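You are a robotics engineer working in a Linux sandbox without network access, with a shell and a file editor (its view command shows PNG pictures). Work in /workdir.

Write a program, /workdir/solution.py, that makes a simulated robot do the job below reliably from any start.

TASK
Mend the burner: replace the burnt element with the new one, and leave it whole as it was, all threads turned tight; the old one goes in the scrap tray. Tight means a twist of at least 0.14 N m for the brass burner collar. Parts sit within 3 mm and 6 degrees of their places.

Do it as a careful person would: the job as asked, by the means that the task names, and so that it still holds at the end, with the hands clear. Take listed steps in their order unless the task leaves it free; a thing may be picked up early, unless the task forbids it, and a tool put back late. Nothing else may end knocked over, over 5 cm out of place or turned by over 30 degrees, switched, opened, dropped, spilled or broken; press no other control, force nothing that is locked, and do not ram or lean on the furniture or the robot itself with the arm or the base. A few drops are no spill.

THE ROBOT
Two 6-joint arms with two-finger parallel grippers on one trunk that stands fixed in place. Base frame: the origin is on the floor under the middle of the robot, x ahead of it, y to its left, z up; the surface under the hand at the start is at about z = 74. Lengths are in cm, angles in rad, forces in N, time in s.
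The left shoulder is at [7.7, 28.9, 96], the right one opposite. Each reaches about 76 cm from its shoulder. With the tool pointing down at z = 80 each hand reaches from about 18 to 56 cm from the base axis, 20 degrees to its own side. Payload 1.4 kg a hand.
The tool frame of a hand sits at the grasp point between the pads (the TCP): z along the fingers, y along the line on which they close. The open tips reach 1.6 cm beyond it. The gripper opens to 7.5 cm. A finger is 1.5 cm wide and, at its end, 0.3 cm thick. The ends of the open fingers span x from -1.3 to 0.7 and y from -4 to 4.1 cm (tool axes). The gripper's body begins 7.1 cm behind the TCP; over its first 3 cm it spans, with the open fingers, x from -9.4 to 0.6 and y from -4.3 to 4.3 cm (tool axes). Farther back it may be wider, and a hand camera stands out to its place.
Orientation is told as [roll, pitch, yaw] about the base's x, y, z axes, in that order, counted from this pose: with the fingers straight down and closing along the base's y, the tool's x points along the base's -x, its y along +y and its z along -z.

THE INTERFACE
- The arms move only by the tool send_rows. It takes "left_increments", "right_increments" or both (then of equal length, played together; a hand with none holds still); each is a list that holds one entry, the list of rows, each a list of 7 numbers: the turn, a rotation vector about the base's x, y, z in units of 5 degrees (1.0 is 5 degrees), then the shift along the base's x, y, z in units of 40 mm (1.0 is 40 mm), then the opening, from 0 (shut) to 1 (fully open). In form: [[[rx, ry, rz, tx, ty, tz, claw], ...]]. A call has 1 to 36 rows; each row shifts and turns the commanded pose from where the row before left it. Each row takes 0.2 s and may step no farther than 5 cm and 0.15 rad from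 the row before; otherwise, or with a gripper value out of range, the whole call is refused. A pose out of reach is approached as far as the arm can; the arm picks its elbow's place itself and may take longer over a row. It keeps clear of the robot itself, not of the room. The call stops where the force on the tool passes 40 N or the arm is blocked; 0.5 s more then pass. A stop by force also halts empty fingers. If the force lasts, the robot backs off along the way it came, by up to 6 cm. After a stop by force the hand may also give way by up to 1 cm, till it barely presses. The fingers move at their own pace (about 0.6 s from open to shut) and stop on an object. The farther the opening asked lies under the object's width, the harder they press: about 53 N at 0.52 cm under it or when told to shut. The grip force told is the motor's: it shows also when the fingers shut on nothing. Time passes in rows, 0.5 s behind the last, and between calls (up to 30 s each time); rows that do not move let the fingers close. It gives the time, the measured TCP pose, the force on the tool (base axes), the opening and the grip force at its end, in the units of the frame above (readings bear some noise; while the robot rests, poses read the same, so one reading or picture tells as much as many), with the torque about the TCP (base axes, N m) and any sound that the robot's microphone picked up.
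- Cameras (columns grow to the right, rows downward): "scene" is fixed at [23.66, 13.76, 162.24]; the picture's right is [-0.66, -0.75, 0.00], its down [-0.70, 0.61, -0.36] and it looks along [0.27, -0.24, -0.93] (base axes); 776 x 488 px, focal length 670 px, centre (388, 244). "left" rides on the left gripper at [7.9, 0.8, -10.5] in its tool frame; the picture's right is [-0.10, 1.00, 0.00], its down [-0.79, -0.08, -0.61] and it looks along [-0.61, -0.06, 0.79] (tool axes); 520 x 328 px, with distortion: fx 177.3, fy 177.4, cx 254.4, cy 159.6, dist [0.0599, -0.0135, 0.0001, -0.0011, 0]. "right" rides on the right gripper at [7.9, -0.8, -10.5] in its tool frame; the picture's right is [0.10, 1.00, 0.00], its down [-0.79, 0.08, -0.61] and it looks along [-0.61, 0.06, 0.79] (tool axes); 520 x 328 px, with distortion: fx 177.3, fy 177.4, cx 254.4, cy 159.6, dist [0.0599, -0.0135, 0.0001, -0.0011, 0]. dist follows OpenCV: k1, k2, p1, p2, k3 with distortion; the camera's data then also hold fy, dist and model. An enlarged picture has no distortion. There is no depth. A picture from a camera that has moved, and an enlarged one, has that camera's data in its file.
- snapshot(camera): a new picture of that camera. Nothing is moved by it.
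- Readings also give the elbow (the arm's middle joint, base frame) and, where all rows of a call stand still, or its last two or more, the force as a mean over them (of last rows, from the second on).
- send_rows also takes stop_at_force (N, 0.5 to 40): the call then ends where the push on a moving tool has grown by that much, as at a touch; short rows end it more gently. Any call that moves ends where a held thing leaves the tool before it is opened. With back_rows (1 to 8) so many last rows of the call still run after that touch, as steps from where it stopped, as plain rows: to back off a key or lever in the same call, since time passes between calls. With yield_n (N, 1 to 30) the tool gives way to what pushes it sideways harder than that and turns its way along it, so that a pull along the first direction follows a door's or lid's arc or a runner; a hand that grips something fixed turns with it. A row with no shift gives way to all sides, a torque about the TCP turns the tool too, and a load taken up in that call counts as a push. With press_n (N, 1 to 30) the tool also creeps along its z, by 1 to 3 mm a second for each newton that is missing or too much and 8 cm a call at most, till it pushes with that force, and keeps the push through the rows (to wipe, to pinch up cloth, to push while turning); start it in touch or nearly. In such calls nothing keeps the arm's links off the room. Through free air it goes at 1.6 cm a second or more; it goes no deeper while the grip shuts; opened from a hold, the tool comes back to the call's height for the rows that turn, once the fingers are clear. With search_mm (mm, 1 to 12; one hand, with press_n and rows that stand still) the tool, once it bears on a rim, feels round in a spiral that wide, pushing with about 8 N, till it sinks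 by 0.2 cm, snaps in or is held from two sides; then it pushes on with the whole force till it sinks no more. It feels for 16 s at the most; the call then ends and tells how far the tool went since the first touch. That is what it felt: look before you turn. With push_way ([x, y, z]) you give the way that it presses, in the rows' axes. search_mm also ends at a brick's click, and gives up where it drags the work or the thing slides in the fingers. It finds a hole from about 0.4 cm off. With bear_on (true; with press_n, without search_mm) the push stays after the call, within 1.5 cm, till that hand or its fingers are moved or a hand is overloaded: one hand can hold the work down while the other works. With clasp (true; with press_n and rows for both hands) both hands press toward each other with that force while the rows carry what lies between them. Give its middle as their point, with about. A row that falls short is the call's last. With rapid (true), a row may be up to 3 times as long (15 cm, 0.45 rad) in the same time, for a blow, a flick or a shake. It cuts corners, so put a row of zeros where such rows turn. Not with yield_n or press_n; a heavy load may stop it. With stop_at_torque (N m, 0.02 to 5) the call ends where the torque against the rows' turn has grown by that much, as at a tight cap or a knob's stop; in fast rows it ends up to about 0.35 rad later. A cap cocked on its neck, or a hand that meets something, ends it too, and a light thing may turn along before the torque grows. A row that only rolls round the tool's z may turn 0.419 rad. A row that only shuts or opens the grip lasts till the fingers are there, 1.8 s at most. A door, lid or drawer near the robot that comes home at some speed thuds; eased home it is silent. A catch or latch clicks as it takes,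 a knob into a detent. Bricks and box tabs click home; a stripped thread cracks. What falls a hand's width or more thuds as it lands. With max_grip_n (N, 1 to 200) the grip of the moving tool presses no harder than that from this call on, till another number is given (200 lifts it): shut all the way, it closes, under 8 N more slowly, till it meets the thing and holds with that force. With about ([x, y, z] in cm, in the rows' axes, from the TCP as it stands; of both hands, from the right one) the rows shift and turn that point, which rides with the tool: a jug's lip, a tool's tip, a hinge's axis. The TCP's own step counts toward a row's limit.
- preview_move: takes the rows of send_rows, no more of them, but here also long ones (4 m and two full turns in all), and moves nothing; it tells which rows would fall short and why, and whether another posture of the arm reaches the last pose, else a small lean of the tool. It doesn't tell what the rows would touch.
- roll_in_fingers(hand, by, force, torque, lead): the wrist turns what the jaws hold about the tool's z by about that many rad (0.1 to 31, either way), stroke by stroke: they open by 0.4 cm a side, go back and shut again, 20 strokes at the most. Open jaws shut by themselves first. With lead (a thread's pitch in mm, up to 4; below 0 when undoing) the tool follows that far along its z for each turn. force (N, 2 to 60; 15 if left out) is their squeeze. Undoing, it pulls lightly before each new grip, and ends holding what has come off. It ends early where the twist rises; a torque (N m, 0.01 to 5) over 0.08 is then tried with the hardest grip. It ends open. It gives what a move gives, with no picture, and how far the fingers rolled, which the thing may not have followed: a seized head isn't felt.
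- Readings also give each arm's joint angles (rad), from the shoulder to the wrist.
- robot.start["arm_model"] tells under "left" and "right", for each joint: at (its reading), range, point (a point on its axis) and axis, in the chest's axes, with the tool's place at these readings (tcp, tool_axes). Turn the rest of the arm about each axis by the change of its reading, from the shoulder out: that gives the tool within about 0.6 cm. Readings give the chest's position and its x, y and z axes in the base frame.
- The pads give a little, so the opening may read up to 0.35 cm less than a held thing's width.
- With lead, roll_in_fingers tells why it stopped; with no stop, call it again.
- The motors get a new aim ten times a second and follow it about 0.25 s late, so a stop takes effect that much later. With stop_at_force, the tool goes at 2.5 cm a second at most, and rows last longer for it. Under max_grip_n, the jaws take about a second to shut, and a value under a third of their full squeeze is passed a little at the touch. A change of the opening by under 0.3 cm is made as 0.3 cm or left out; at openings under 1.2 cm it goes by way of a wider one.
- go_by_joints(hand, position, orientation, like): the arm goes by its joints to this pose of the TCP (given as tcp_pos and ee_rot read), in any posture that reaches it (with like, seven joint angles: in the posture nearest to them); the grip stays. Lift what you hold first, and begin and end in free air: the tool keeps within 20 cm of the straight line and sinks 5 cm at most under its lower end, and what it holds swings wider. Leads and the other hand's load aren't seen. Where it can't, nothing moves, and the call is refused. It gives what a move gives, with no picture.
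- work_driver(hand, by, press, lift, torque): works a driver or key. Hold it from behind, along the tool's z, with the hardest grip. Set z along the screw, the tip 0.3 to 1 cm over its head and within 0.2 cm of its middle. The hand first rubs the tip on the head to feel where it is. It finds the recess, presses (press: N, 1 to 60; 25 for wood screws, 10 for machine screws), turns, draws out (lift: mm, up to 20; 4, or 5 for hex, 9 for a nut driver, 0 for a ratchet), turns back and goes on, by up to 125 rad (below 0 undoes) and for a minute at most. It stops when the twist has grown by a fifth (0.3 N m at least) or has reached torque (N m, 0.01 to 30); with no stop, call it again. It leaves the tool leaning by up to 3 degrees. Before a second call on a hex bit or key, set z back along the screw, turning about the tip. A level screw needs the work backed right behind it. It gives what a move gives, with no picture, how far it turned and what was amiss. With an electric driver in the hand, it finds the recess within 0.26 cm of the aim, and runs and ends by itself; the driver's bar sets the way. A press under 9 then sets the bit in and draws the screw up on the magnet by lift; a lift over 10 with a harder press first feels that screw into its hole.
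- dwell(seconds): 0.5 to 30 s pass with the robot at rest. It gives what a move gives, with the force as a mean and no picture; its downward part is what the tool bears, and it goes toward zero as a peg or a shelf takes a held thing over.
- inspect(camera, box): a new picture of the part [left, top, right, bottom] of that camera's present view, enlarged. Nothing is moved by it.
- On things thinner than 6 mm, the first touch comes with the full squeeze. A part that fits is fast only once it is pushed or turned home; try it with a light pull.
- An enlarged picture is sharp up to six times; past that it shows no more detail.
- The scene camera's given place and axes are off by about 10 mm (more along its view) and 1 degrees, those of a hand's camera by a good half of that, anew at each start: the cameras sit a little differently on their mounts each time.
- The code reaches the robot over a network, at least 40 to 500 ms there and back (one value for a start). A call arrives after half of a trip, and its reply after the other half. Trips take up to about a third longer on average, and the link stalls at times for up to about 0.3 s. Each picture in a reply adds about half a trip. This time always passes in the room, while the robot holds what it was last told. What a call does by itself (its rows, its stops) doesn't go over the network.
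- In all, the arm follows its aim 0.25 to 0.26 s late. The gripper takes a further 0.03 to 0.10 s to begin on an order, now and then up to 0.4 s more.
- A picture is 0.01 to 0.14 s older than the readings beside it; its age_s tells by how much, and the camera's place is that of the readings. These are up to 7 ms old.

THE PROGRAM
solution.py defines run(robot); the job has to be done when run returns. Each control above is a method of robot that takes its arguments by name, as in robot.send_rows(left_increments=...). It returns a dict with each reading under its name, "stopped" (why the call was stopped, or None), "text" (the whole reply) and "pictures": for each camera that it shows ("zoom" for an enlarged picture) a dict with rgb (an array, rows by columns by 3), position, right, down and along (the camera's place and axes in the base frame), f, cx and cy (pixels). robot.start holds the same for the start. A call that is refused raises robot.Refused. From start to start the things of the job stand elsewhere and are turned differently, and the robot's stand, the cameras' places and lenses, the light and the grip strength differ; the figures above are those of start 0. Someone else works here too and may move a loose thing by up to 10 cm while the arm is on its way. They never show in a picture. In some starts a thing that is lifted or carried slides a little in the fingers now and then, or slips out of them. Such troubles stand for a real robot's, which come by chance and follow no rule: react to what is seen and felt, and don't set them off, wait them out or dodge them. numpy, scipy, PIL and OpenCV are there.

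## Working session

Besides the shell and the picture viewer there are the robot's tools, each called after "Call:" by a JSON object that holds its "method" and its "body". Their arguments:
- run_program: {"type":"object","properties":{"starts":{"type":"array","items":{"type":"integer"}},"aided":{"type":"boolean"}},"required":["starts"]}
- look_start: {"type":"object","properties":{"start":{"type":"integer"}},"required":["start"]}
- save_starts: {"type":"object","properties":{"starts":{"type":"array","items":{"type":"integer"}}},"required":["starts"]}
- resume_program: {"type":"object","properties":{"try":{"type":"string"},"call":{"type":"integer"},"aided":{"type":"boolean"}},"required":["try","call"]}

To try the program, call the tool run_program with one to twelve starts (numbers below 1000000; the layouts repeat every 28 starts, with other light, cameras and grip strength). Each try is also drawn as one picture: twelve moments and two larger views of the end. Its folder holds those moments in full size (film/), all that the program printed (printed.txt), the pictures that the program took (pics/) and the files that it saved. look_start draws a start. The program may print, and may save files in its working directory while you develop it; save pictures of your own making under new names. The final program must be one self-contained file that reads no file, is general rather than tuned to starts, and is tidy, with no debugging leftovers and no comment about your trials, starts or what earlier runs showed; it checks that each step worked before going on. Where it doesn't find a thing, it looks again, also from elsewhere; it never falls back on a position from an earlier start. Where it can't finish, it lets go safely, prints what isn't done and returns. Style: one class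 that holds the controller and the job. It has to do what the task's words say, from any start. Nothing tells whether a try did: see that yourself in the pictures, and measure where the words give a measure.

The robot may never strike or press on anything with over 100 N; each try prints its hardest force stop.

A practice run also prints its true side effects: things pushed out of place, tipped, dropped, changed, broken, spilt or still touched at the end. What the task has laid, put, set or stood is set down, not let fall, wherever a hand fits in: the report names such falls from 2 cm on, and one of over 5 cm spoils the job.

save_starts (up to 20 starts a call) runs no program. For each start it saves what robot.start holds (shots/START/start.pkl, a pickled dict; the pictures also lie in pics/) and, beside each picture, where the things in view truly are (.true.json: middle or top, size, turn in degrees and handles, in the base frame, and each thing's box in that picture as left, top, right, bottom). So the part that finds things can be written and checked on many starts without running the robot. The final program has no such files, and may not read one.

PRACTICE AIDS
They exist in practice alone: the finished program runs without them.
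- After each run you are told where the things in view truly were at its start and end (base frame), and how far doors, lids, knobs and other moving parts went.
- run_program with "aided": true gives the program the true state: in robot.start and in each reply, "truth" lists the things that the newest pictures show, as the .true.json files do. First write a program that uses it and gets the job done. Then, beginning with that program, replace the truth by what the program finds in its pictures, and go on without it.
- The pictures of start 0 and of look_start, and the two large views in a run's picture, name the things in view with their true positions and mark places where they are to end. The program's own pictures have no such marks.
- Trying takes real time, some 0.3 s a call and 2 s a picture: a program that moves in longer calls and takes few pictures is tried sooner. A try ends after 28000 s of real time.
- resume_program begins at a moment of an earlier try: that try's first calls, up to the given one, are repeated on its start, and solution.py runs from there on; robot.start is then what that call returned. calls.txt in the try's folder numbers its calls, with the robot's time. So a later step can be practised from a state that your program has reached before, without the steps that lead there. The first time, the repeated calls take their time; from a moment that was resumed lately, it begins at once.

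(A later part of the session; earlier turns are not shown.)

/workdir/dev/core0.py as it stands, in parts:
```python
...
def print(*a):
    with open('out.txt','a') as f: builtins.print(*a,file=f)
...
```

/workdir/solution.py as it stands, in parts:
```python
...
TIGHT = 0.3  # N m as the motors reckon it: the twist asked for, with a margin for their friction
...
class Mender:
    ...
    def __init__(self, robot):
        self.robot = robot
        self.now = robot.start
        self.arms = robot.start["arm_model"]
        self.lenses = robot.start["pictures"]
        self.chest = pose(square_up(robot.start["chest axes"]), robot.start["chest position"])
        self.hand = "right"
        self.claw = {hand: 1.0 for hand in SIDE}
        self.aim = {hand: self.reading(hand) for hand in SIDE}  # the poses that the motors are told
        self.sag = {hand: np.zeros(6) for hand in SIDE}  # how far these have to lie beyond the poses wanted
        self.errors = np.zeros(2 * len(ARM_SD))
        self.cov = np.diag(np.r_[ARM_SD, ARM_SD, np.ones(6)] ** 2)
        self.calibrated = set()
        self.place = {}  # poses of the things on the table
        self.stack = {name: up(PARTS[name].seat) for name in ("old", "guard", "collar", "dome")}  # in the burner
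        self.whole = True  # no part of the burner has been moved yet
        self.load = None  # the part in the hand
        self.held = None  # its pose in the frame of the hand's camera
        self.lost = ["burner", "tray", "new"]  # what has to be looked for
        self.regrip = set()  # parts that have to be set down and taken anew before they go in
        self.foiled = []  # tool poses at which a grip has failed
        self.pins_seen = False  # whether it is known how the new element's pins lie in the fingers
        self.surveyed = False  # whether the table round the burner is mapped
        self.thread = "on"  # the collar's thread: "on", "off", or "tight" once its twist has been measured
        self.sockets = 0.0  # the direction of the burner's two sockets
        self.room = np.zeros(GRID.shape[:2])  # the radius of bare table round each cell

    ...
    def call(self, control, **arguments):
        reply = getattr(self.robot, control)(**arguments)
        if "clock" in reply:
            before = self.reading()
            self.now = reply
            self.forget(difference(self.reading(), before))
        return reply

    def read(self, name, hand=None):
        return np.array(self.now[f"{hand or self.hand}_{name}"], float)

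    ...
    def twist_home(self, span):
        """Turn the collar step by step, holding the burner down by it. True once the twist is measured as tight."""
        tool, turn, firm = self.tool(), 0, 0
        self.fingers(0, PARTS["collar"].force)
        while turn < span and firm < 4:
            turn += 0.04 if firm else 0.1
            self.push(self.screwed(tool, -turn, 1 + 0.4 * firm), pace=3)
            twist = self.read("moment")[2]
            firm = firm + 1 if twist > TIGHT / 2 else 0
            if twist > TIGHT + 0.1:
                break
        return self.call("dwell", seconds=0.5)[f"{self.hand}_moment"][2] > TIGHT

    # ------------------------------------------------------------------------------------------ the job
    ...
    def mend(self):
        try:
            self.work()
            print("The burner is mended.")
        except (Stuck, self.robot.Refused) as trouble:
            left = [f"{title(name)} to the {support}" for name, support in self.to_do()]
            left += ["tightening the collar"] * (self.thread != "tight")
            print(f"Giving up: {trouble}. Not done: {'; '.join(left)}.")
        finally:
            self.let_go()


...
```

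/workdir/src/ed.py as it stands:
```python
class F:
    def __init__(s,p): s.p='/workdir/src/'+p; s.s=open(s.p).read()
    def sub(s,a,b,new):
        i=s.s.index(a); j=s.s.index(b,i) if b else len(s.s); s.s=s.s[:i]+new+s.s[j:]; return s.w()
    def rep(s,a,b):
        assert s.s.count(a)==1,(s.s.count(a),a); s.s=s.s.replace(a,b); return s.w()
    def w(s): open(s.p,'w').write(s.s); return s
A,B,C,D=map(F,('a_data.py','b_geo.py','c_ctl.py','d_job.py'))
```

```bash
cd /workdir/src && cat > e1.py <<'E'
from ed import *
D.rep('''        return self.call("dwell", seconds=0.5)[f"{self.hand}_moment"][2] > TIGHT
''','''        self.twist = self.call("dwell", seconds=0.5)[f"{self.hand}_moment"][2]
        return self.twist > TIGHT
''')
D.rep('''print("The burner is mended.")''','''print(f"The burner is mended. Its collar bore a twist of {self.twist:.2f} N m.")''')
C.rep('''        self.sockets = 0.0  #''','''        self.twist = 0.0  # the twist last measured on the collar, N m
        self.sockets = 0.0  #''')
E
python e1.py; python mock.py 3 | tail -2 | cut -c1-150; mkdir -p old/v50 && cp [a-k]_*.py old/v50/; cat [a-k]_*.py > ../solution.py && python -c "import ast;ast.parse(open('/workdir/solution.py').read())" && grep -c "development only" ../solution.py; md5sum ../solution.py
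```

```text
The burner is mended. Its collar bore a twist of 0.50 N m.
3 t724 calls 239 pics 128 cpu 4 {} dome>r (30,-7) l0.35 h0.1 | scr r l0.25 -1.2..1.2 | collar>r (26,2) l0.25 h0.3 | guard>r (36,-24) l0.40 h0.1 | old>
0
a30dedff7622b1eec7bfba9ec03dfa7e  ../solution.py
```

Call:
{"method": "run_program", "body": {"starts": [117,118,119,120,121,122,123,124,125,126,127,128]}}

```text
start 117: the program ran to its end; ended at 852 s after 459 calls; force stops 0; side effects: none; picture: runs/050_start117/film.png
truly, at the start (base frame, cm): incense burner middle [38.5, -13.1, 77.1], turned -51.0 degrees; new element middle [41.0, -31.5, 75.2], turned -28.0 degrees; pierced copper dome middle [38.5, -13.1, 86.5], turned -51.0 degrees; brass burner collar middle [38.5, -13.1, 81.7], turned -51.0 degrees; scrap tray top [32.3, 8.0, 74.4], turned -90.0 degrees; scrap tray middle [32.3, 8.0, 75.1], turned -90.0 degrees; spares block middle [32.3, -36.5, 74.8], turned -90.0 degrees; kohl pencil box middle [40.3, 27.5, 74.8], turned -93.0 degrees; leaflet middle [60.7, -11.9, 87.3], turned -90.0 degrees; pink mailer right inner wall middle [28.1, 35.1, 74.1], turned to 0.0 degrees (shut 90.0, open 0.0); nose pin box middle [47.5, 30.0, 74.9], turned -86.0 degrees; pink mailer right wall top middle [28.1, 38.5, 74.1], turned to 0.0 degrees (shut 90.0, open 0.0)
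truly, at the end (base frame, cm): incense burner middle [38.6, -13.1, 77.1], turned -51.0 degrees; new element middle [38.6, -13.1, 80.4], turned 129.0 degrees; pierced copper dome middle [38.6, -13.1, 86.5], turned -51.0 degrees; brass burner collar middle [38.6, -13.1, 81.7], turned -142.0 degrees; burnt element middle [32.6, 8.6, 75.6], turned -30.0 degrees; scrap tray top [32.3, 8.0, 74.4], turned -90.0 degrees; spares block middle [32.3, -36.5, 74.8], turned -90.0 degrees; pink mailer right inner wall middle [28.1, 35.1, 74.1], turned to 0.0 degrees (shut 90.0, open 0.0); pink mailer right wall top middle [28.1, 38.5, 74.1], turned to 0.0 degrees (shut 90.0, open 0.0); kohl pencil box middle [40.3, 27.5, 74.8], turned -93.0 degrees; pink mailer right outer wall middle [28.1, 42.0, 74.1], turned to -0.0 degrees (shut 90.0, open 0.0); pink mailer right back ear middle [36.8, 43.0, 74.1], turned to 0.0 degrees (shut 90.0, open 0.0); nose pin box middle [47.5, 30.0, 74.9], turned -86.0 degrees; pink mailer right front ear middle [19.4, 43.0, 74.1], turned to -0.0 degrees (shut 90.0, open 0.0); pink mailer right lid wing middle [45.6, 44.0, 74.1], turned to 0.0 degrees (shut 90.0, open 0.0); pink mailer middle [28.1, 55.0, 74.1], turned -90.0 degrees
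truly, parts that move: pink mailer right inner wall turns from 90 (shut) to 0 (open) degrees: 0 at the start, 0 to 0 on the way, 0 at the end; pink mailer right wall top turns from 90 (shut) to 0 (open) degrees: 0 at the start, 0 to 0 on the way, 0 at the end; pink mailer right outer wall turns from 90 (shut) to 0 (open) degrees: -0 at the start, -0 to -0 on the way, -0 at the end; pink mailer right back ear turns from 90 (shut) to 0 (open) degrees: 0 at the start, 0 to 0 on the way, 0 at the end; pink mailer right front ear turns from 90 (shut) to 0 (open) degrees: -0 at the start, -0 to -0 on the way, -0 at the end; pink mailer right lid wing turns from 90 (shut) to 0 (open) degrees: 0 at the start, 0 to 0 on the way, 0 at the end; pink mailer back wall turns from 90 (shut) to 0 (open) degrees: -0 at the start, -0 to -0 on the way, -0 at the end
Trying again: the guard ring with the dish did not go home.
Trying again: the guard ring with the dish did not go home.
The burner is mended. Its collar bore a twist of 0.50 N m.

start 118: the program ran to its end; ended at 676 s after 411 calls; force stops 0; side effects: none; picture: runs/050_start118/film.png
truly, at the start (base frame, cm): incense burner middle [39.7, -9.8, 77.1], turned -57.0 degrees; new element middle [36.1, -47.5, 75.2], turned 24.0 degrees; pierced copper dome middle [39.7, -9.8, 86.5], turned -57.0 degrees; brass burner collar middle [39.7, -9.8, 81.7], turned -57.0 degrees; scrap tray top [42.3, 8.0, 74.4], turned -90.0 degrees; spares block middle [42.3, -36.5, 74.8], turned -90.0 degrees; scrap tray middle [42.3, 8.0, 75.1], turned -90.0 degrees; pink mailer right inner wall middle [38.1, 35.1, 74.1], turned to 0.0 degrees (shut 90.0, open 0.0); kohl pencil box middle [50.3, 27.5, 74.8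], turned -93.0 degrees; pink mailer right wall top middle [38.1, 38.5, 74.1], turned to 0.0 degrees (shut 90.0, open 0.0); leaflet middle [70.8, -14.6, 87.3], turned -108.0 degrees
truly, at the end (base frame, cm): incense burner middle [39.7, -9.9, 77.1], turned -57.0 degrees; new element middle [39.7, -9.9, 80.4], turned 123.0 degrees; pierced copper dome middle [39.8, -9.8, 86.5], turned -57.0 degrees; brass burner collar middle [39.7, -9.9, 81.7], turned -162.0 degrees; burnt element middle [43.1, 8.5, 75.6], turned -45.0 degrees; scrap tray top [42.3, 8.0, 74.4], turned -90.0 degrees; pink mailer right inner wall middle [38.1, 35.1, 74.1], turned to 0.0 degrees (shut 90.0, open 0.0); pink mailer right wall top middle [38.1, 38.5, 74.1], turned to 0.0 degrees (shut 90.0, open 0.0); spares block middle [42.3, -36.5, 74.8], turned -90.0 degrees; pink mailer right front ear middle [29.4, 43.0, 74.1], turned to -0.0 degrees (shut 90.0, open 0.0); pink mailer right outer wall middle [38.1, 42.0, 74.1], turned to -0.0 degrees (shut 90.0, open 0.0); pink mailer right back ear middle [46.7, 43.0, 74.1], turned to 0.0 degrees (shut 90.0, open 0.0); kohl pencil box middle [50.3, 27.5, 74.8], turned -93.0 degrees; pink mailer front wall middle [29.3, 55.0, 74.1], turned to 0.0 degrees (shut 90.0, open 0.0); pink mailer middle [38.1, 55.0, 74.1], turned -90.0 degrees; nose pin box middle [57.5, 30.0, 74.9], turned -86.0 degrees
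truly, parts that move: pink mailer right inner wall turns from 90 (shut) to 0 (open) degrees: 0 at the start, 0 to 0 on the way, 0 at the end; pink mailer right wall top turns from 90 (shut) to 0 (open) degrees: 0 at the start, 0 to 0 on the way, 0 at the end; pink mailer right front ear turns from 90 (shut) to 0 (open) degrees: -0 at the start, -0 to -0 on the way, -0 at the end; pink mailer right outer wall turns from 90 (shut) to 0 (open) degrees: -0 at the start, -0 to -0 on the way, -0 at the end; pink mailer right back ear turns from 90 (shut) to 0 (open) degrees: 0 at the start, 0 to 0 on the way, 0 at the end; pink mailer front wall turns from 90 (shut) to 0 (open) degrees: 0 at the start, 0 to 0 on the way, 0 at the end; pink mailer right lid wing turns from 90 (shut) to 0 (open) degrees: 0 at the start, 0 to 0 on the way, 0 at the end
The burner is mended. Its collar bore a twist of 0.56 N m.

start 119: the program ran to its end; ended at 804 s after 440 calls; force stops 0; side effects: none; picture: runs/050_start119/film.png
truly, at the start (base frame, cm): incense burner middle [46.5, -10.7, 77.1], turned -92.0 degrees; new element middle [39.4, -28.3, 75.2], turned -129.0 degrees; pierced copper dome middle [46.5, -10.7, 86.5], turned -92.0 degrees; brass burner collar middle [46.5, -10.7, 81.7], turned -92.0 degrees; scrap tray top [52.3, 8.0, 74.4], turned -90.0 degrees; spares block middle [52.3, -36.5, 74.8], turned -90.0 degrees; scrap tray middle [52.3, 8.0, 75.1], turned -90.0 degrees; leaflet middle [72.5, -26.3, 87.3], turned -89.0 degrees; pink mailer right inner wall middle [48.1, 35.1, 74.1], turned to 0.0 degrees (shut 90.0, open 0.0)
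truly, at the end (base frame, cm): incense burner middle [46.5, -10.7, 77.1], turned -92.0 degrees; new element middle [46.5, -10.7, 80.4], turned -92.0 degrees; pierced copper dome middle [46.5, -10.7, 86.5], turned -92.0 degrees; brass burner collar middle [46.5, -10.7, 81.7], turned 169.0 degrees; burnt element middle [52.0, 8.5, 75.6], turned -120.0 degrees; scrap tray top [52.3, 8.0, 74.4], turned -90.0 degrees; pink mailer right front ear middle [39.4, 43.0, 74.1], turned to -0.0 degrees (shut 90.0, open 0.0); pink mailer right inner wall middle [48.1, 35.1, 74.1], turned to 0.0 degrees (shut 90.0, open 0.0); pink mailer right wall top middle [48.1, 38.5, 74.1], turned to 0.0 degrees (shut 90.0, open 0.0); pink mailer right outer wall middle [48.1, 42.0, 74.1], turned to -0.0 degrees (shut 90.0, open 0.0); spares block middle [52.3, -36.5, 74.8], turned -90.0 degrees; pink mailer front wall middle [39.3, 55.0, 74.1], turned to 0.0 degrees (shut 90.0, open 0.0); pink mailer right back ear middle [56.8, 43.0, 74.1], turned to 0.0 degrees (shut 90.0, open 0.0); pink mailer middle [48.1, 55.0, 74.1], turned -90.0 degrees; kohl pencil box middle [60.3, 27.5, 74.8], turned -93.0 degrees; red stone bangle middle [40.3, -63.7, 74.6], turned 90.0 degrees
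truly, parts that move: pink mailer right inner wall turns from 90 (shut) to 0 (open) degrees: 0 at the start, 0 to 0 on the way, 0 at the end; pink mailer right front ear turns from 90 (shut) to 0 (open) degrees: -0 at the start, -0 to -0 on the way, -0 at the end; pink mailer right wall top turns from 90 (shut) to 0 (open) degrees: 0 at the start, 0 to 0 on the way, 0 at the end; pink mailer right outer wall turns from 90 (shut) to 0 (open) degrees: -0 at the start, -0 to -0 on the way, -0 at the end; pink mailer front wall turns from 90 (shut) to 0 (open) degrees: 0 at the start, 0 to 0 on the way, 0 at the end; pink mailer right back ear turns from 90 (shut) to 0 (open) degrees: 0 at the start, 0 to 0 on the way, 0 at the end; pink mailer back wall turns from 90 (shut) to 0 (open) degrees: -0 at the start, -0 to -0 on the way, -0 at the end; pink mailer right lid wing turns from 90 (shut) to 0 (open) degrees: 0 at the start, 0 to 0 on the way, 0 at the end
Trying again: the guard ring with the dish slipped out of the fingers.
The burner is mended. Its collar bore a twist of 0.44 N m.

start 120: the program ran to its end; ended at 997 s after 621 calls; force stops 0; side effects: none; picture: runs/050_start120/film.png
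truly, at the start (base frame, cm): incense burner middle [47.6, -9.1, 77.1], turned -83.0 degrees; new element middle [65.1, -28.7, 75.2], turned -127.0 degrees; pierced copper dome middle [47.6, -9.1, 86.5], turned -83.0 degrees; brass burner collar middle [47.6, -9.1, 81.7], turned -83.0 degrees; scrap tray top [41.9, 10.8, 74.4], turned -45.0 degrees; scrap tray middle [41.9, 10.8, 75.1], turned -45.0 degrees; pink mailer right inner wall middle [19.8, 27.0, 74.1], turned to 0.0 degrees (shut 90.0, open 0.0); kohl pencil box middle [33.8, 30.3, 74.8], turned -48.0 degrees; pink mailer right wall top middle [17.4, 29.4, 74.1], turned to 0.0 degrees (shut 90.0, open 0.0); pink mailer right outer wall middle [14.9, 31.9, 74.1], turned to -0.0 degrees (shut 90.0, open 0.0); nose pin box middle [37.1, 37.1, 74.9], turned -41.0 degrees; pink mailer right back ear middle [20.3, 38.7, 74.1], turned to 0.0 degrees (shut 90.0, open 0.0)
truly, at the end (base frame, cm): incense burner middle [47.6, -9.1, 77.1], turned -82.0 degrees; pierced copper dome middle [47.7, -9.2, 86.5], turned -25.0 degrees; brass burner collar middle [47.6, -9.1, 81.7], turned -177.0 degrees; burnt element middle [42.5, 11.3, 75.6], turned -75.0 degrees; scrap tray top [41.9, 10.8, 74.4], turned -45.0 degrees; kohl pencil box middle [33.8, 30.3, 74.8], turned -48.0 degrees; nose pin box middle [37.1, 37.1, 74.9], turned -41.0 degrees; pink mailer right back ear middle [20.3, 38.7, 74.1], turned to 0.0 degrees (shut 90.0, open 0.0); pink mailer right inner wall middle [19.8, 27.0, 74.1], turned to 0.0 degrees (shut 90.0, open 0.0); pink mailer right lid wing middle [25.9, 45.6, 74.1], turned to 0.0 degrees (shut 90.0, open 0.0); pink mailer right wall top middle [17.4, 29.4, 74.1], turned to 0.0 degrees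 (shut 90.0, open 0.0); pink mailer right outer wall middle [14.9, 31.9, 74.1], turned to -0.0 degrees (shut 90.0, open 0.0); scrap tray middle [41.9, 10.8, 75.1], turned -45.0 degrees; pink mailer lid middle [18.1, 53.4, 74.1], turned to -0.0 degrees (shut 90.0, open 0.0); pink mailer back wall middle [12.0, 47.3, 74.1], turned to -0.0 degrees (shut 90.0, open 0.0); pink mailer tuck flap middle [23.9, 59.3, 74.1], turned to -0.0 degrees (shut 90.0, open 0.0)
truly, parts that move: pink mailer right inner wall turns from 90 (shut) to 0 (open) degrees: 0 at the start, 0 to 0 on the way, 0 at the end; pink mailer right wall top turns from 90 (shut) to 0 (open) degrees: 0 at the start, 0 to 0 on the way, 0 at the end; pink mailer right outer wall turns from 90 (shut) to 0 (open) degrees: -0 at the start, -0 to -0 on the way, -0 at the end; pink mailer right back ear turns from 90 (shut) to 0 (open) degrees: 0 at the start, 0 to 0 on the way, 0 at the end; pink mailer right lid wing turns from 90 (shut) to 0 (open) degrees: 0 at the start, 0 to 0 on the way, 0 at the end; pink mailer lid turns from 90 (shut) to 0 (open) degrees: -0 at the start, -0 to -0 on the way, -0 at the end; pink mailer back wall turns from 90 (shut) to 0 (open) degrees: -0 at the start, -0 to -0 on the way, -0 at the end; pink mailer tuck flap turns from 90 (shut) to 0 (open) degrees: -0 at the start, -0 to -0 on the way, -0 at the end
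Trying again: the dome slipped out of the fingers.
Trying again: the fingers do not get round the dome.
Trying again: the dome slipped out of the fingers.
Trying again: the fingers do not get round the dome.
Trying again: the fingers do not get round the dome.
Trying again: the dome is not where it was.
The burner is mended. Its collar bore a twist of 0.33 N m.

start 121: the program ran to its end; ended at 772 s after 471 calls; force stops 0; side effects: none; picture: runs/050_start121/film.png
truly, at the start (base frame, cm): incense burner middle [46.4, 6.3, 77.1], turned -167.0 degrees; new element middle [49.4, -7.7, 75.2], turned -139.0 degrees; pierced copper dome middle [46.4, 6.3, 86.5], turned -167.0 degrees; brass burner collar middle [46.4, 6.3, 81.7], turned -167.0 degrees; scrap tray top [60.4, -4.8, 74.4], turned -55.0 degrees; spares block middle [35.9, -16.8, 74.8], turned -135.0 degrees; gold stone bangle middle [14.4, -33.7, 74.8], turned 45.0 degrees; white stone bangle middle [20.5, -39.9, 74.6], turned 45.0 degrees; scrap tray middle [60.4, -4.8, 75.1], turned -55.0 degrees; velvet roll middle [26.7, -46.0, 78.6], turned 45.0 degrees
truly, at the end (base frame, cm): incense burner middle [46.4, 6.3, 77.1], turned -167.0 degrees; new element middle [46.4, 6.3, 80.4], turned -169.0 degrees; pierced copper dome middle [46.4, 6.3, 86.5], turned -169.0 degrees; brass burner collar middle [46.4, 6.3, 81.7], turned 92.0 degrees; burnt element middle [61.1, -4.5, 75.6], turned 139.0 degrees; scrap tray top [60.4, -4.8, 74.4], turned -55.0 degrees; velvet roll middle [26.7, -46.0, 78.6], turned 45.0 degrees; white stone bangle middle [20.5, -39.9, 74.6], turned 45.0 degrees; spares block middle [35.9, -16.8, 74.8], turned -135.0 degrees; gold stone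 bangle middle [14.4, -33.7, 74.8], turned 45.0 degrees; brass knob middle [20.4, -52.3, 75.3], turned 45.0 degrees; gold stone bangle middle [14.3, -46.1, 74.8], turned 45.0 degrees; glass bangle pack middle [60.1, -51.6, 80.5], turned 145.0 degrees; glass bangle pack middle [49.5, -63.6, 79.5], turned 45.0 degrees; glass bangle pack middle [56.6, -59.4, 78.2], turned 95.0 degrees
Trying again: the burnt element is not where it was.
The burner is mended. Its collar bore a twist of 0.53 N m.

start 122: the program ran to its end; ended at 698 s after 420 calls; force stops 0; side effects: none; picture: runs/050_start122/film.png
truly, at the start (base frame, cm): incense burner middle [49.5, -18.4, 77.1], turned -42.0 degrees; new element middle [52.3, -55.5, 75.2], turned -17.0 degrees; pierced copper dome middle [49.5, -18.4, 86.5], turned -42.0 degrees; brass burner collar middle [49.5, -18.4, 81.7], turned -42.0 degrees; scrap tray top [52.3, 3.0, 74.4], turned -90.0 degrees; scrap tray middle [52.3, 3.0, 75.1], turned -90.0 degrees; spares block middle [52.3, -41.5, 74.8], turned -90.0 degrees; pink mailer right inner wall middle [48.1, 30.1, 74.1], turned to 0.0 degrees (shut 90.0, open 0.0); leaflet middle [70.2, -24.4, 87.3], turned -88.0 degrees
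truly, at the end (base frame, cm): incense burner middle [49.5, -18.4, 77.1], turned -42.0 degrees; new element middle [49.5, -18.5, 80.4], turned -42.0 degrees; pierced copper dome middle [49.5, -18.5, 86.5], turned -42.0 degrees; brass burner collar middle [49.5, -18.4, 81.7], turned -134.0 degrees; burnt element middle [52.8, 3.2, 75.6], turned -15.0 degrees; scrap tray top [52.3, 3.0, 74.4], turned -90.0 degrees; pink mailer right front ear middle [39.4, 38.0, 74.1], turned to -0.0 degrees (shut 90.0, open 0.0); pink mailer right wall top middle [48.1, 33.5, 74.1], turned to 0.0 degrees (shut 90.0, open 0.0); pink mailer right outer wall middle [48.1, 37.0, 74.1], turned to -0.0 degrees (shut 90.0, open 0.0); pink mailer right inner wall middle [48.1, 30.1, 74.1], turned to 0.0 degrees (shut 90.0, open 0.0); pink mailer front wall middle [39.3, 50.0, 74.1], turned to 0.0 degrees (shut 90.0, open 0.0); spares block middle [52.3, -41.5, 74.8], turned -90.0 degrees; pink mailer middle [48.1, 50.0, 74.1], turned -90.0 degrees; pink mailer right back ear middle [56.8, 38.0, 74.1], turned to 0.0 degrees (shut 90.0, open 0.0); pink mailer left front ear middle [39.4, 62.0, 74.1], turned to -0.0 degrees (shut 90.0, open 0.0); pink mailer back wall middle [56.9, 50.0, 74.1], turned to -0.0 degrees (shut 90.0, open 0.0)
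truly, parts that move: pink mailer right inner wall turns from 90 (shut) to 0 (open) degrees: 0 at the start, 0 to 0 on the way, 0 at the end; pink mailer right front ear turns from 90 (shut) to 0 (open) degrees: -0 at the start, -0 to -0 on the way, -0 at the end; pink mailer right wall top turns from 90 (shut) to 0 (open) degrees: 0 at the start, 0 to 0 on the way, 0 at the end; pink mailer right outer wall turns from 90 (shut) to 0 (open) degrees: -0 at the start, -0 to -0 on the way, -0 at the end; pink mailer front wall turns from 90 (shut) to 0 (open) degrees: 0 at the start, 0 to 0 on the way, 0 at the end; pink mailer right back ear turns from 90 (shut) to 0 (open) degrees: 0 at the start, 0 to 0 on the way, 0 at the end; pink mailer back wall turns from 90 (shut) to 0 (open) degrees: -0 at the start, -0 to -0 on the way, -0 at the end; pink mailer left front ear turns from 90 (shut) to 0 (open) degrees: -0 at the start, -0 to -0 on the way, -0 at the end
Trying again: the collar slipped out of the fingers.
The burner is mended. Its collar bore a twist of 0.33 N m.

start 123: the program ran to its end; ended at 749 s after 406 calls; force stops 0; side effects: none; picture: runs/050_start123/film.png
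truly, at the start (base frame, cm): incense burner middle [46.7, -17.2, 77.1], turned -125.0 degrees; new element middle [29.8, -17.1, 75.2], turned -134.0 degrees; pierced copper dome middle [46.7, -17.2, 86.5], turned -125.0 degrees; brass burner collar middle [46.7, -17.2, 81.7], turned -125.0 degrees; scrap tray top [37.3, 8.0, 74.4], turned -90.0 degrees; scrap tray middle [37.3, 8.0, 75.1], turned -90.0 degrees; spares block middle [37.3, -36.5, 74.8], turned -90.0 degrees; kohl pencil box middle [45.3, 27.5, 74.8], turned -93.0 degrees; pink mailer right inner wall middle [33.1, 35.1, 74.1], turned to 0.0 degrees (shut 90.0, open 0.0); leaflet middle [66.3, -14.2, 87.3], turned -90.0 degrees; pink mailer right wall top middle [33.1, 38.5, 74.1], turned to 0.0 degrees (shut 90.0, open 0.0)
truly, at the end (base frame, cm): incense burner middle [46.8, -17.3, 77.1], turned -124.0 degrees; new element middle [46.7, -17.3, 80.4], turned 56.0 degrees; pierced copper dome middle [46.7, -17.3, 86.5], turned -124.0 degrees; brass burner collar middle [46.8, -17.3, 81.7], turned 139.0 degrees; burnt element middle [38.0, 8.7, 75.6], turned -90.0 degrees; scrap tray top [37.3, 8.0, 74.4], turned -90.0 degrees; spares block middle [37.3, -36.5, 74.8], turned -90.0 degrees; pink mailer right inner wall middle [33.1, 35.1, 74.1], turned to 0.0 degrees (shut 90.0, open 0.0); pink mailer right wall top middle [33.1, 38.5, 74.1], turned to 0.0 degrees (shut 90.0, open 0.0); pink mailer right outer wall middle [33.1, 42.0, 74.1], turned to -0.0 degrees (shut 90.0, open 0.0); pink mailer right front ear middle [24.4, 43.0, 74.1], turned to -0.0 degrees (shut 90.0, open 0.0); pink mailer right back ear middle [41.8, 43.0, 74.1], turned to 0.0 degrees (shut 90.0, open 0.0); kohl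 pencil box middle [45.3, 27.5, 74.8], turned -93.0 degrees; nose pin box middle [52.5, 30.0, 74.9], turned -86.0 degrees; pink mailer middle [33.1, 55.0, 74.1], turned -90.0 degrees; pink mailer right lid wing middle [50.6, 44.0, 74.1], turned to 0.0 degrees (shut 90.0, open 0.0)
truly, parts that move: pink mailer right inner wall turns from 90 (shut) to 0 (open) degrees: 0 at the start, 0 to 0 on the way, 0 at the end; pink mailer right wall top turns from 90 (shut) to 0 (open) degrees: 0 at the start, 0 to 0 on the way, 0 at the end; pink mailer right outer wall turns from 90 (shut) to 0 (open) degrees: -0 at the start, -0 to -0 on the way, -0 at the end; pink mailer right front ear turns from 90 (shut) to 0 (open) degrees: -0 at the start, -0 to -0 on the way, -0 at the end; pink mailer right back ear turns from 90 (shut) to 0 (open) degrees: 0 at the start, 0 to 0 on the way, 0 at the end; pink mailer right lid wing turns from 90 (shut) to 0 (open) degrees: 0 at the start, 0 to 0 on the way, 0 at the end; pink mailer front wall turns from 90 (shut) to 0 (open) degrees: 0 at the start, 0 to 0 on the way, 0 at the end
The burner is mended. Its collar bore a twist of 0.34 N m.

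start 124: the program ran to its end; ended at 686 s after 418 calls; force stops 0; side effects: none; picture: runs/050_start124/film.png
truly, at the start (base frame, cm): incense burner middle [50.5, -12.2, 77.1], turned -79.0 degrees; new element middle [60.1, -30.9, 75.2], turned -164.0 degrees; pierced copper dome middle [50.5, -12.2, 86.5], turned -79.0 degrees; brass burner collar middle [50.5, -12.2, 81.7], turned -79.0 degrees; scrap tray top [52.3, 13.0, 74.4], turned -90.0 degrees; scrap tray middle [52.3, 13.0, 75.1], turned -90.0 degrees; spares block middle [52.3, -31.5, 74.8], turned -90.0 degrees
truly, at the end (base frame, cm): incense burner middle [50.5, -12.2, 77.1], turned -79.0 degrees; new element middle [50.5, -12.2, 80.4], turned -79.0 degrees; pierced copper dome middle [50.5, -12.2, 86.5], turned -80.0 degrees; brass burner collar middle [50.5, -12.2, 81.7], turned -174.0 degrees; burnt element middle [53.4, 13.5, 75.6], turned -74.0 degrees; scrap tray top [52.3, 13.0, 74.4], turned -90.0 degrees; pink mailer right front ear middle [39.4, 48.0, 74.1], turned to -0.0 degrees (shut 90.0, open 0.0); pink mailer right inner wall middle [48.1, 40.1, 74.1], turned to 0.0 degrees (shut 90.0, open 0.0); pink mailer right wall top middle [48.1, 43.5, 74.1], turned to 0.0 degrees (shut 90.0, open 0.0); spares block middle [52.3, -31.5, 74.8], turned -90.0 degrees; pink mailer right outer wall middle [48.1, 47.0, 74.1], turned to -0.0 degrees (shut 90.0, open 0.0); red stone bangle middle [40.3, -58.7, 74.6], turned 90.0 degrees; pink mailer front wall middle [39.3, 60.0, 74.1], turned to 0.0 degrees (shut 90.0, open 0.0); kohl pencil box middle [60.3, 32.5, 74.8], turned -93.0 degrees; scrap tray middle [52.3, 13.0, 75.1], turned -90.0 degrees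; pink mailer right back ear middle [56.8, 48.0, 74.1], turned to 0.0 degrees (shut 90.0, open 0.0)
truly, parts that move: pink mailer right front ear turns from 90 (shut) to 0 (open) degrees: -0 at the start, -0 to -0 on the way, -0 at the end; pink mailer right inner wall turns from 90 (shut) to 0 (open) degrees: 0 at the start, 0 to 0 on the way, 0 at the end; pink mailer right wall top turns from 90 (shut) to 0 (open) degrees: 0 at the start, 0 to 0 on the way, 0 at the end; pink mailer right outer wall turns from 90 (shut) to 0 (open) degrees: -0 at the start, -0 to -0 on the way, -0 at the end; pink mailer front wall turns from 90 (shut) to 0 (open) degrees: 0 at the start, 0 to 0 on the way, 0 at the end; pink mailer right back ear turns from 90 (shut) to 0 (open) degrees: 0 at the start, 0 to 0 on the way, 0 at the end; pink mailer right lid wing turns from 90 (shut) to 0 (open) degrees: 0 at the start, 0 to 0 on the way, 0 at the end
The burner is mended. Its collar bore a twist of 0.47 N m.

start 125: the program ran to its end; ended at 669 s after 409 calls; force stops 0; side effects: none; picture: runs/050_start125/film.png
truly, at the start (base frame, cm): incense burner middle [40.3, -14.7, 77.1], turned -128.0 degrees; new element middle [46.2, -31.2, 75.2], turned 68.0 degrees; pierced copper dome middle [40.3, -14.7, 86.5], turned -128.0 degrees; brass burner collar middle [40.3, -14.7, 81.7], turned -128.0 degrees; scrap tray top [37.3, 8.0, 74.4], turned -90.0 degrees; scrap tray middle [37.3, 8.0, 75.1], turned -90.0 degrees; spares block middle [37.3, -36.5, 74.8], turned -90.0 degrees; kohl pencil box middle [45.3, 27.5, 74.8], turned -93.0 degrees; pink mailer right inner wall middle [33.1, 35.1, 74.1], turned to 0.0 degrees (shut 90.0, open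 0.0); leaflet middle [63.2, -16.4, 87.3], turned -93.0 degrees; pink mailer right wall top middle [33.1, 38.5, 74.1], turned to 0.0 degrees (shut 90.0, open 0.0); nose pin box middle [52.5, 30.0, 74.9], turned -86.0 degrees; gold stone bangle middle [34.0, -63.7, 74.8], turned 90.0 degrees; red stone bangle middle [25.3, -63.7, 74.6], turned 90.0 degrees
truly, at the end (base frame, cm): incense burner middle [40.4, -15.0, 77.1], turned -127.0 degrees; new element middle [40.4, -15.0, 80.4], turned 52.0 degrees; pierced copper dome middle [40.3, -15.0, 86.5], turned -48.0 degrees; brass burner collar middle [40.4, -15.0, 81.7], turned 135.0 degrees; burnt element middle [37.7, 8.2, 75.6], turned -105.0 degrees; scrap tray top [37.3, 8.0, 74.4], turned -90.0 degrees; spares block middle [37.3, -36.5, 74.8], turned -90.0 degrees; pink mailer right inner wall middle [33.1, 35.1, 74.1], turned to 0.0 degrees (shut 90.0, open 0.0); pink mailer right wall top middle [33.1, 38.5, 74.1], turned to 0.0 degrees (shut 90.0, open 0.0); pink mailer right outer wall middle [33.1, 42.0, 74.1], turned to -0.0 degrees (shut 90.0, open 0.0); pink mailer right front ear middle [24.4, 43.0, 74.1], turned to -0.0 degrees (shut 90.0, open 0.0); pink mailer right back ear middle [41.8, 43.0, 74.1], turned to 0.0 degrees (shut 90.0, open 0.0); kohl pencil box middle [45.3, 27.5, 74.8], turned -93.0 degrees; nose pin box middle [52.5, 30.0, 74.9], turned -86.0 degrees; pink mailer middle [33.1, 55.0, 74.1], turned -90.0 degrees; pink mailer right lid wing middle [50.6, 44.0, 74.1], turned to 0.0 degrees (shut 90.0, open 0.0)
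truly, parts that move: pink mailer right inner wall turns from 90 (shut) to 0 (open) degrees: 0 at the start, 0 to 0 on the way, 0 at the end; pink mailer right wall top turns from 90 (shut) to 0 (open) degrees: 0 at the start, 0 to 0 on the way, 0 at the end; pink mailer right outer wall turns from 90 (shut) to 0 (open) degrees: -0 at the start, -0 to -0 on the way, -0 at the end; pink mailer right front ear turns from 90 (shut) to 0 (open) degrees: -0 at the start, -0 to -0 on the way, -0 at the end; pink mailer right back ear turns from 90 (shut) to 0 (open) degrees: 0 at the start, 0 to 0 on the way, 0 at the end; pink mailer right lid wing turns from 90 (shut) to 0 (open) degrees: 0 at the start, 0 to 0 on the way, 0 at the end; pink mailer front wall turns from 90 (shut) to 0 (open) degrees: 0 at the start, 0 to 0 on the way, 0 at the end
Trying again: the dome is not where it was.
The burner is mended. Its collar bore a twist of 0.65 N m.

start 126: the program ran to its end; ended at 757 s after 454 calls; force stops 0; side effects: none; picture: runs/050_start126/film.png
truly, at the start (base frame, cm): incense burner middle [46.6, -6.4, 77.1], turned -115.0 degrees; new element middle [35.6, -14.4, 75.2], turned 114.0 degrees; pierced copper dome middle [46.6, -6.4, 86.5], turned -115.0 degrees; brass burner collar middle [46.6, -6.4, 81.7], turned -115.0 degrees; scrap tray top [60.3, 7.6, 74.4], turned -135.0 degrees; spares block middle [28.8, -23.9, 74.8], turned -135.0 degrees; leaflet middle [59.4, -24.7, 87.3], turned -130.0 degrees; scrap tray middle [60.3, 7.6, 75.1], turned -135.0 degrees; white stone bangle middle [13.4, -47.0, 74.6], turned 45.0 degrees; velvet roll middle [19.6, -53.1, 78.6], turned 45.0 degrees
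truly, at the end (base frame, cm): incense burner middle [46.6, -6.3, 77.1], turned -115.0 degrees; new element middle [46.6, -6.4, 80.4], turned 67.0 degrees; pierced copper dome middle [46.7, -6.3, 86.5], turned -117.0 degrees; brass burner collar middle [46.6, -6.3, 81.7], turned 153.0 degrees; burnt element middle [60.0, 8.1, 75.6], turned -121.0 degrees; scrap tray top [60.3, 7.6, 74.4], turned -135.0 degrees; spares block middle [28.8, -23.9, 74.8], turned -135.0 degrees; leaflet middle [59.4, -24.7, 87.3], turned -130.0 degrees; velvet roll middle [19.6, -53.1, 78.6], turned 45.0 degrees; glass bangle pack middle [53.0, -58.7, 80.5], turned 145.0 degrees; brass knob middle [13.4, -59.3, 75.3], turned 45.0 degrees
truly, parts that move: pink mailer right inner wall turns from 90 (shut) to 0 (open) degrees: 0 at the start, 0 to 0 on the way, 0 at the end; pink mailer right wall top turns from 90 (shut) to 0 (open) degrees: 0 at the start, 0 to 0 on the way, 0 at the end; pink mailer right outer wall turns from 90 (shut) to 0 (open) degrees: -0 at the start, -0 to -0 on the way, -0 at the end; pink mailer right back ear turns from 90 (shut) to 0 (open) degrees: 0 at the start, 0 to 0 on the way, 0 at the end; pink mailer right front ear turns from 90 (shut) to 0 (open) degrees: -0 at the start, -0 to -0 on the way, -0 at the end; pink mailer right lid wing turns from 90 (shut) to 0 (open) degrees: 0 at the start, 0 to 0 on the way, 0 at the end
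The burner is mended. Its collar bore a twist of 0.68 N m.

start 127: the program ran to its end; ended at 816 s after 419 calls; force stops 0; side effects: none; picture: runs/050_start127/film.png
truly, at the start (base frame, cm): incense burner middle [45.9, -12.9, 77.1], turned -39.0 degrees; new element middle [58.9, -46.6, 75.2], turned -8.0 degrees; pierced copper dome middle [45.9, -12.9, 86.5], turned -39.0 degrees; brass burner collar middle [45.9, -12.9, 81.7], turned -39.0 degrees; scrap tray top [47.3, 8.0, 74.4], turned -90.0 degrees; scrap tray middle [47.3, 8.0, 75.1], turned -90.0 degrees; spares block middle [47.3, -36.5, 74.8], turned -90.0 degrees; pink mailer right inner wall middle [43.1, 35.1, 74.1], turned to 0.0 degrees (shut 90.0, open 0.0); kohl pencil box middle [55.3, 27.5, 74.8], turned -93.0 degrees; pink mailer right wall top middle [43.1, 38.5, 74.1], turned to 0.0 degrees (shut 90.0, open 0.0)
truly, at the end (base frame, cm): incense burner middle [45.9, -13.0, 77.1], turned -39.0 degrees; new element middle [45.9, -13.1, 80.4], turned -39.0 degrees; pierced copper dome middle [46.0, -13.0, 86.5], turned -39.0 degrees; brass burner collar middle [45.9, -13.0, 81.7], turned -136.0 degrees; burnt element middle [47.9, 8.7, 75.6], turned -14.0 degrees; scrap tray top [47.3, 8.0, 74.4], turned -90.0 degrees; pink mailer right front ear middle [34.4, 43.0, 74.1], turned to -0.0 degrees (shut 90.0, open 0.0); pink mailer right inner wall middle [43.1, 35.1, 74.1], turned to 0.0 degrees (shut 90.0, open 0.0); pink mailer right wall top middle [43.1, 38.5, 74.1], turned to 0.0 degrees (shut 90.0, open 0.0); spares block middle [47.3, -36.5, 74.8], turned -90.0 degrees; pink mailer right outer wall middle [43.1, 42.0, 74.1], turned to -0.0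 degrees (shut 90.0, open 0.0); pink mailer front wall middle [34.3, 55.0, 74.1], turned to 0.0 degrees (shut 90.0, open 0.0); pink mailer right back ear middle [51.7, 43.0, 74.1], turned to 0.0 degrees (shut 90.0, open 0.0); kohl pencil box middle [55.3, 27.5, 74.8], turned -93.0 degrees; pink mailer middle [43.1, 55.0, 74.1], turned -90.0 degrees; pink mailer back wall middle [51.9, 55.0, 74.1], turned to -0.0 degrees (shut 90.0, open 0.0)
truly, parts that move: pink mailer right inner wall turns from 90 (shut) to 0 (open) degrees: 0 at the start, 0 to 0 on the way, 0 at the end; pink mailer right wall top turns from 90 (shut) to 0 (open) degrees: 0 at the start, 0 to 0 on the way, 0 at the end; pink mailer right front ear turns from 90 (shut) to 0 (open) degrees: -0 at the start, -0 to -0 on the way, -0 at the end; pink mailer right outer wall turns from 90 (shut) to 0 (open) degrees: -0 at the start, -0 to -0 on the way, -0 at the end; pink mailer front wall turns from 90 (shut) to 0 (open) degrees: 0 at the start, 0 to 0 on the way, 0 at the end; pink mailer right back ear turns from 90 (shut) to 0 (open) degrees: 0 at the start, 0 to 0 on the way, 0 at the end; pink mailer back wall turns from 90 (shut) to 0 (open) degrees: -0 at the start, -0 to -0 on the way, -0 at the end
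The burner is mended. Its collar bore a twist of 0.42 N m.

start 128: the program ran to its end; ended at 800 s after 450 calls; force stops 0; side effects: none; picture: runs/050_start128/film.png
truly, at the start (base frame, cm): incense burner middle [29.9, -14.5, 77.1], turned -15.0 degrees; new element middle [52.2, -29.6, 75.2], turned 171.0 degrees; pierced copper dome middle [29.9, -14.5, 86.5], turned -15.0 degrees; brass burner collar middle [29.9, -14.5, 81.7], turned -15.0 degrees; scrap tray top [45.7, -8.5, 74.4], turned 100.0 degrees; spares block middle [37.3, -31.5, 74.8], turned -90.0 degrees; scrap tray middle [45.7, -8.5, 75.1], turned 100.0 degrees; gold stone bangle middle [34.0, -58.7, 74.8], turned 90.0 degrees; red stone bangle middle [25.3, -58.7, 74.6], turned 90.0 degrees; white stone bangle middle [42.7, -58.7, 74.6], turned 90.0 degrees; velvet roll middle [51.4, -58.7, 78.6], turned 90.0 degrees; white stone bangle middle [34.0, -67.5, 74.6], turned 90.0 degrees; red stone bangle middle [25.3, -67.5, 74.6], turned 90.0 degrees; gold stone bangle middle [42.7, -67.5, 74.8], turned 90.0 degrees; brass knob middle [51.4, -67.5, 75.3], turned 90.0 degrees; kohl pencil box middle [45.3, 32.5, 74.8], turned -93.0 degrees
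truly, at the end (base frame, cm): incense burner middle [29.8, -14.7, 77.1], turned -5.0 degrees; new element middle [29.8, -14.7, 80.4], turned 175.0 degrees; pierced copper dome middle [29.8, -14.7, 86.5], turned -6.0 degrees; brass burner collar middle [29.8, -14.7, 81.7], turned -126.0 degrees; burnt element middle [46.4, -8.4, 75.6], turned -34.0 degrees; scrap tray top [45.7, -8.5, 74.4], turned 100.0 degrees; spares block middle [37.3, -31.5, 74.8], turned -90.0 degrees; pink mailer right inner wall middle [33.1, 40.1, 74.1], turned to 0.0 degrees (shut 90.0, open 0.0); pink mailer right wall top middle [33.1, 43.5, 74.1], turned to 0.0 degrees (shut 90.0, open 0.0); kohl pencil box middle [45.3, 32.5, 74.8], turned -93.0 degrees; pink mailer right outer wall middle [33.1, 47.0, 74.1], turned to -0.0 degrees (shut 90.0, open 0.0); pink mailer right front ear middle [24.4, 48.0, 74.1], turned to -0.0 degrees (shut 90.0, open 0.0); pink mailer right back ear middle [41.8, 48.0, 74.1], turned to 0.0 degrees (shut 90.0, open 0.0); nose pin box middle [52.5, 35.0, 74.9], turned -86.0 degrees; pink mailer right lid wing middle [50.6, 49.0, 74.1], turned to 0.0 degrees (shut 90.0, open 0.0); gold stone bangle middle [34.0, -58.7, 74.8], turned 90.0 degrees
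truly, parts that move: pink mailer right inner wall turns from 90 (shut) to 0 (open) degrees: 0 at the start, 0 to 0 on the way, 0 at the end; pink mailer right wall top turns from 90 (shut) to 0 (open) degrees: 0 at the start, 0 to 0 on the way, 0 at the end; pink mailer right outer wall turns from 90 (shut) to 0 (open) degrees: -0 at the start, -0 to -0 on the way, -0 at the end; pink mailer right front ear turns from 90 (shut) to 0 (open) degrees: -0 at the start, -0 to -0 on the way, -0 at the end; pink mailer right back ear turns from 90 (shut) to 0 (open) degrees: 0 at the start, 0 to 0 on the way, 0 at the end; pink mailer right lid wing turns from 90 (shut) to 0 (open) degrees: 0 at the start, 0 to 0 on the way, 0 at the end
The burner is mended. Its collar bore a twist of 0.39 N m.
```

```bash
cd /workdir; md5sum solution.py; cat src/[a-k]_*.py | md5sum; wc -l solution.py; ls runs | tail -14; ls runs/050_start120 | head; cat runs/050_start120/printed.txt | head -60
```

```text
a30dedff7622b1eec7bfba9ec03dfa7e  solution.py
a30dedff7622b1eec7bfba9ec03dfa7e  -
1730 solution.py
048_start106
049_start106
050_start117
050_start118
050_start119
050_start120
050_start121
050_start122
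050_start123
050_start124
050_start125
050_start126
050_start127
050_start128
calls.txt
film
film.png
pics
printed.txt
solution.py
Trying again: the dome slipped out of the fingers.
Trying again: the fingers do not get round the dome.
Trying again: the dome slipped out of the fingers.
Trying again: the fingers do not get round the dome.
Trying again: the fingers do not get round the dome.
Trying again: the dome is not where it was.
The burner is mended. Its collar bore a twist of 0.33 N m.
```

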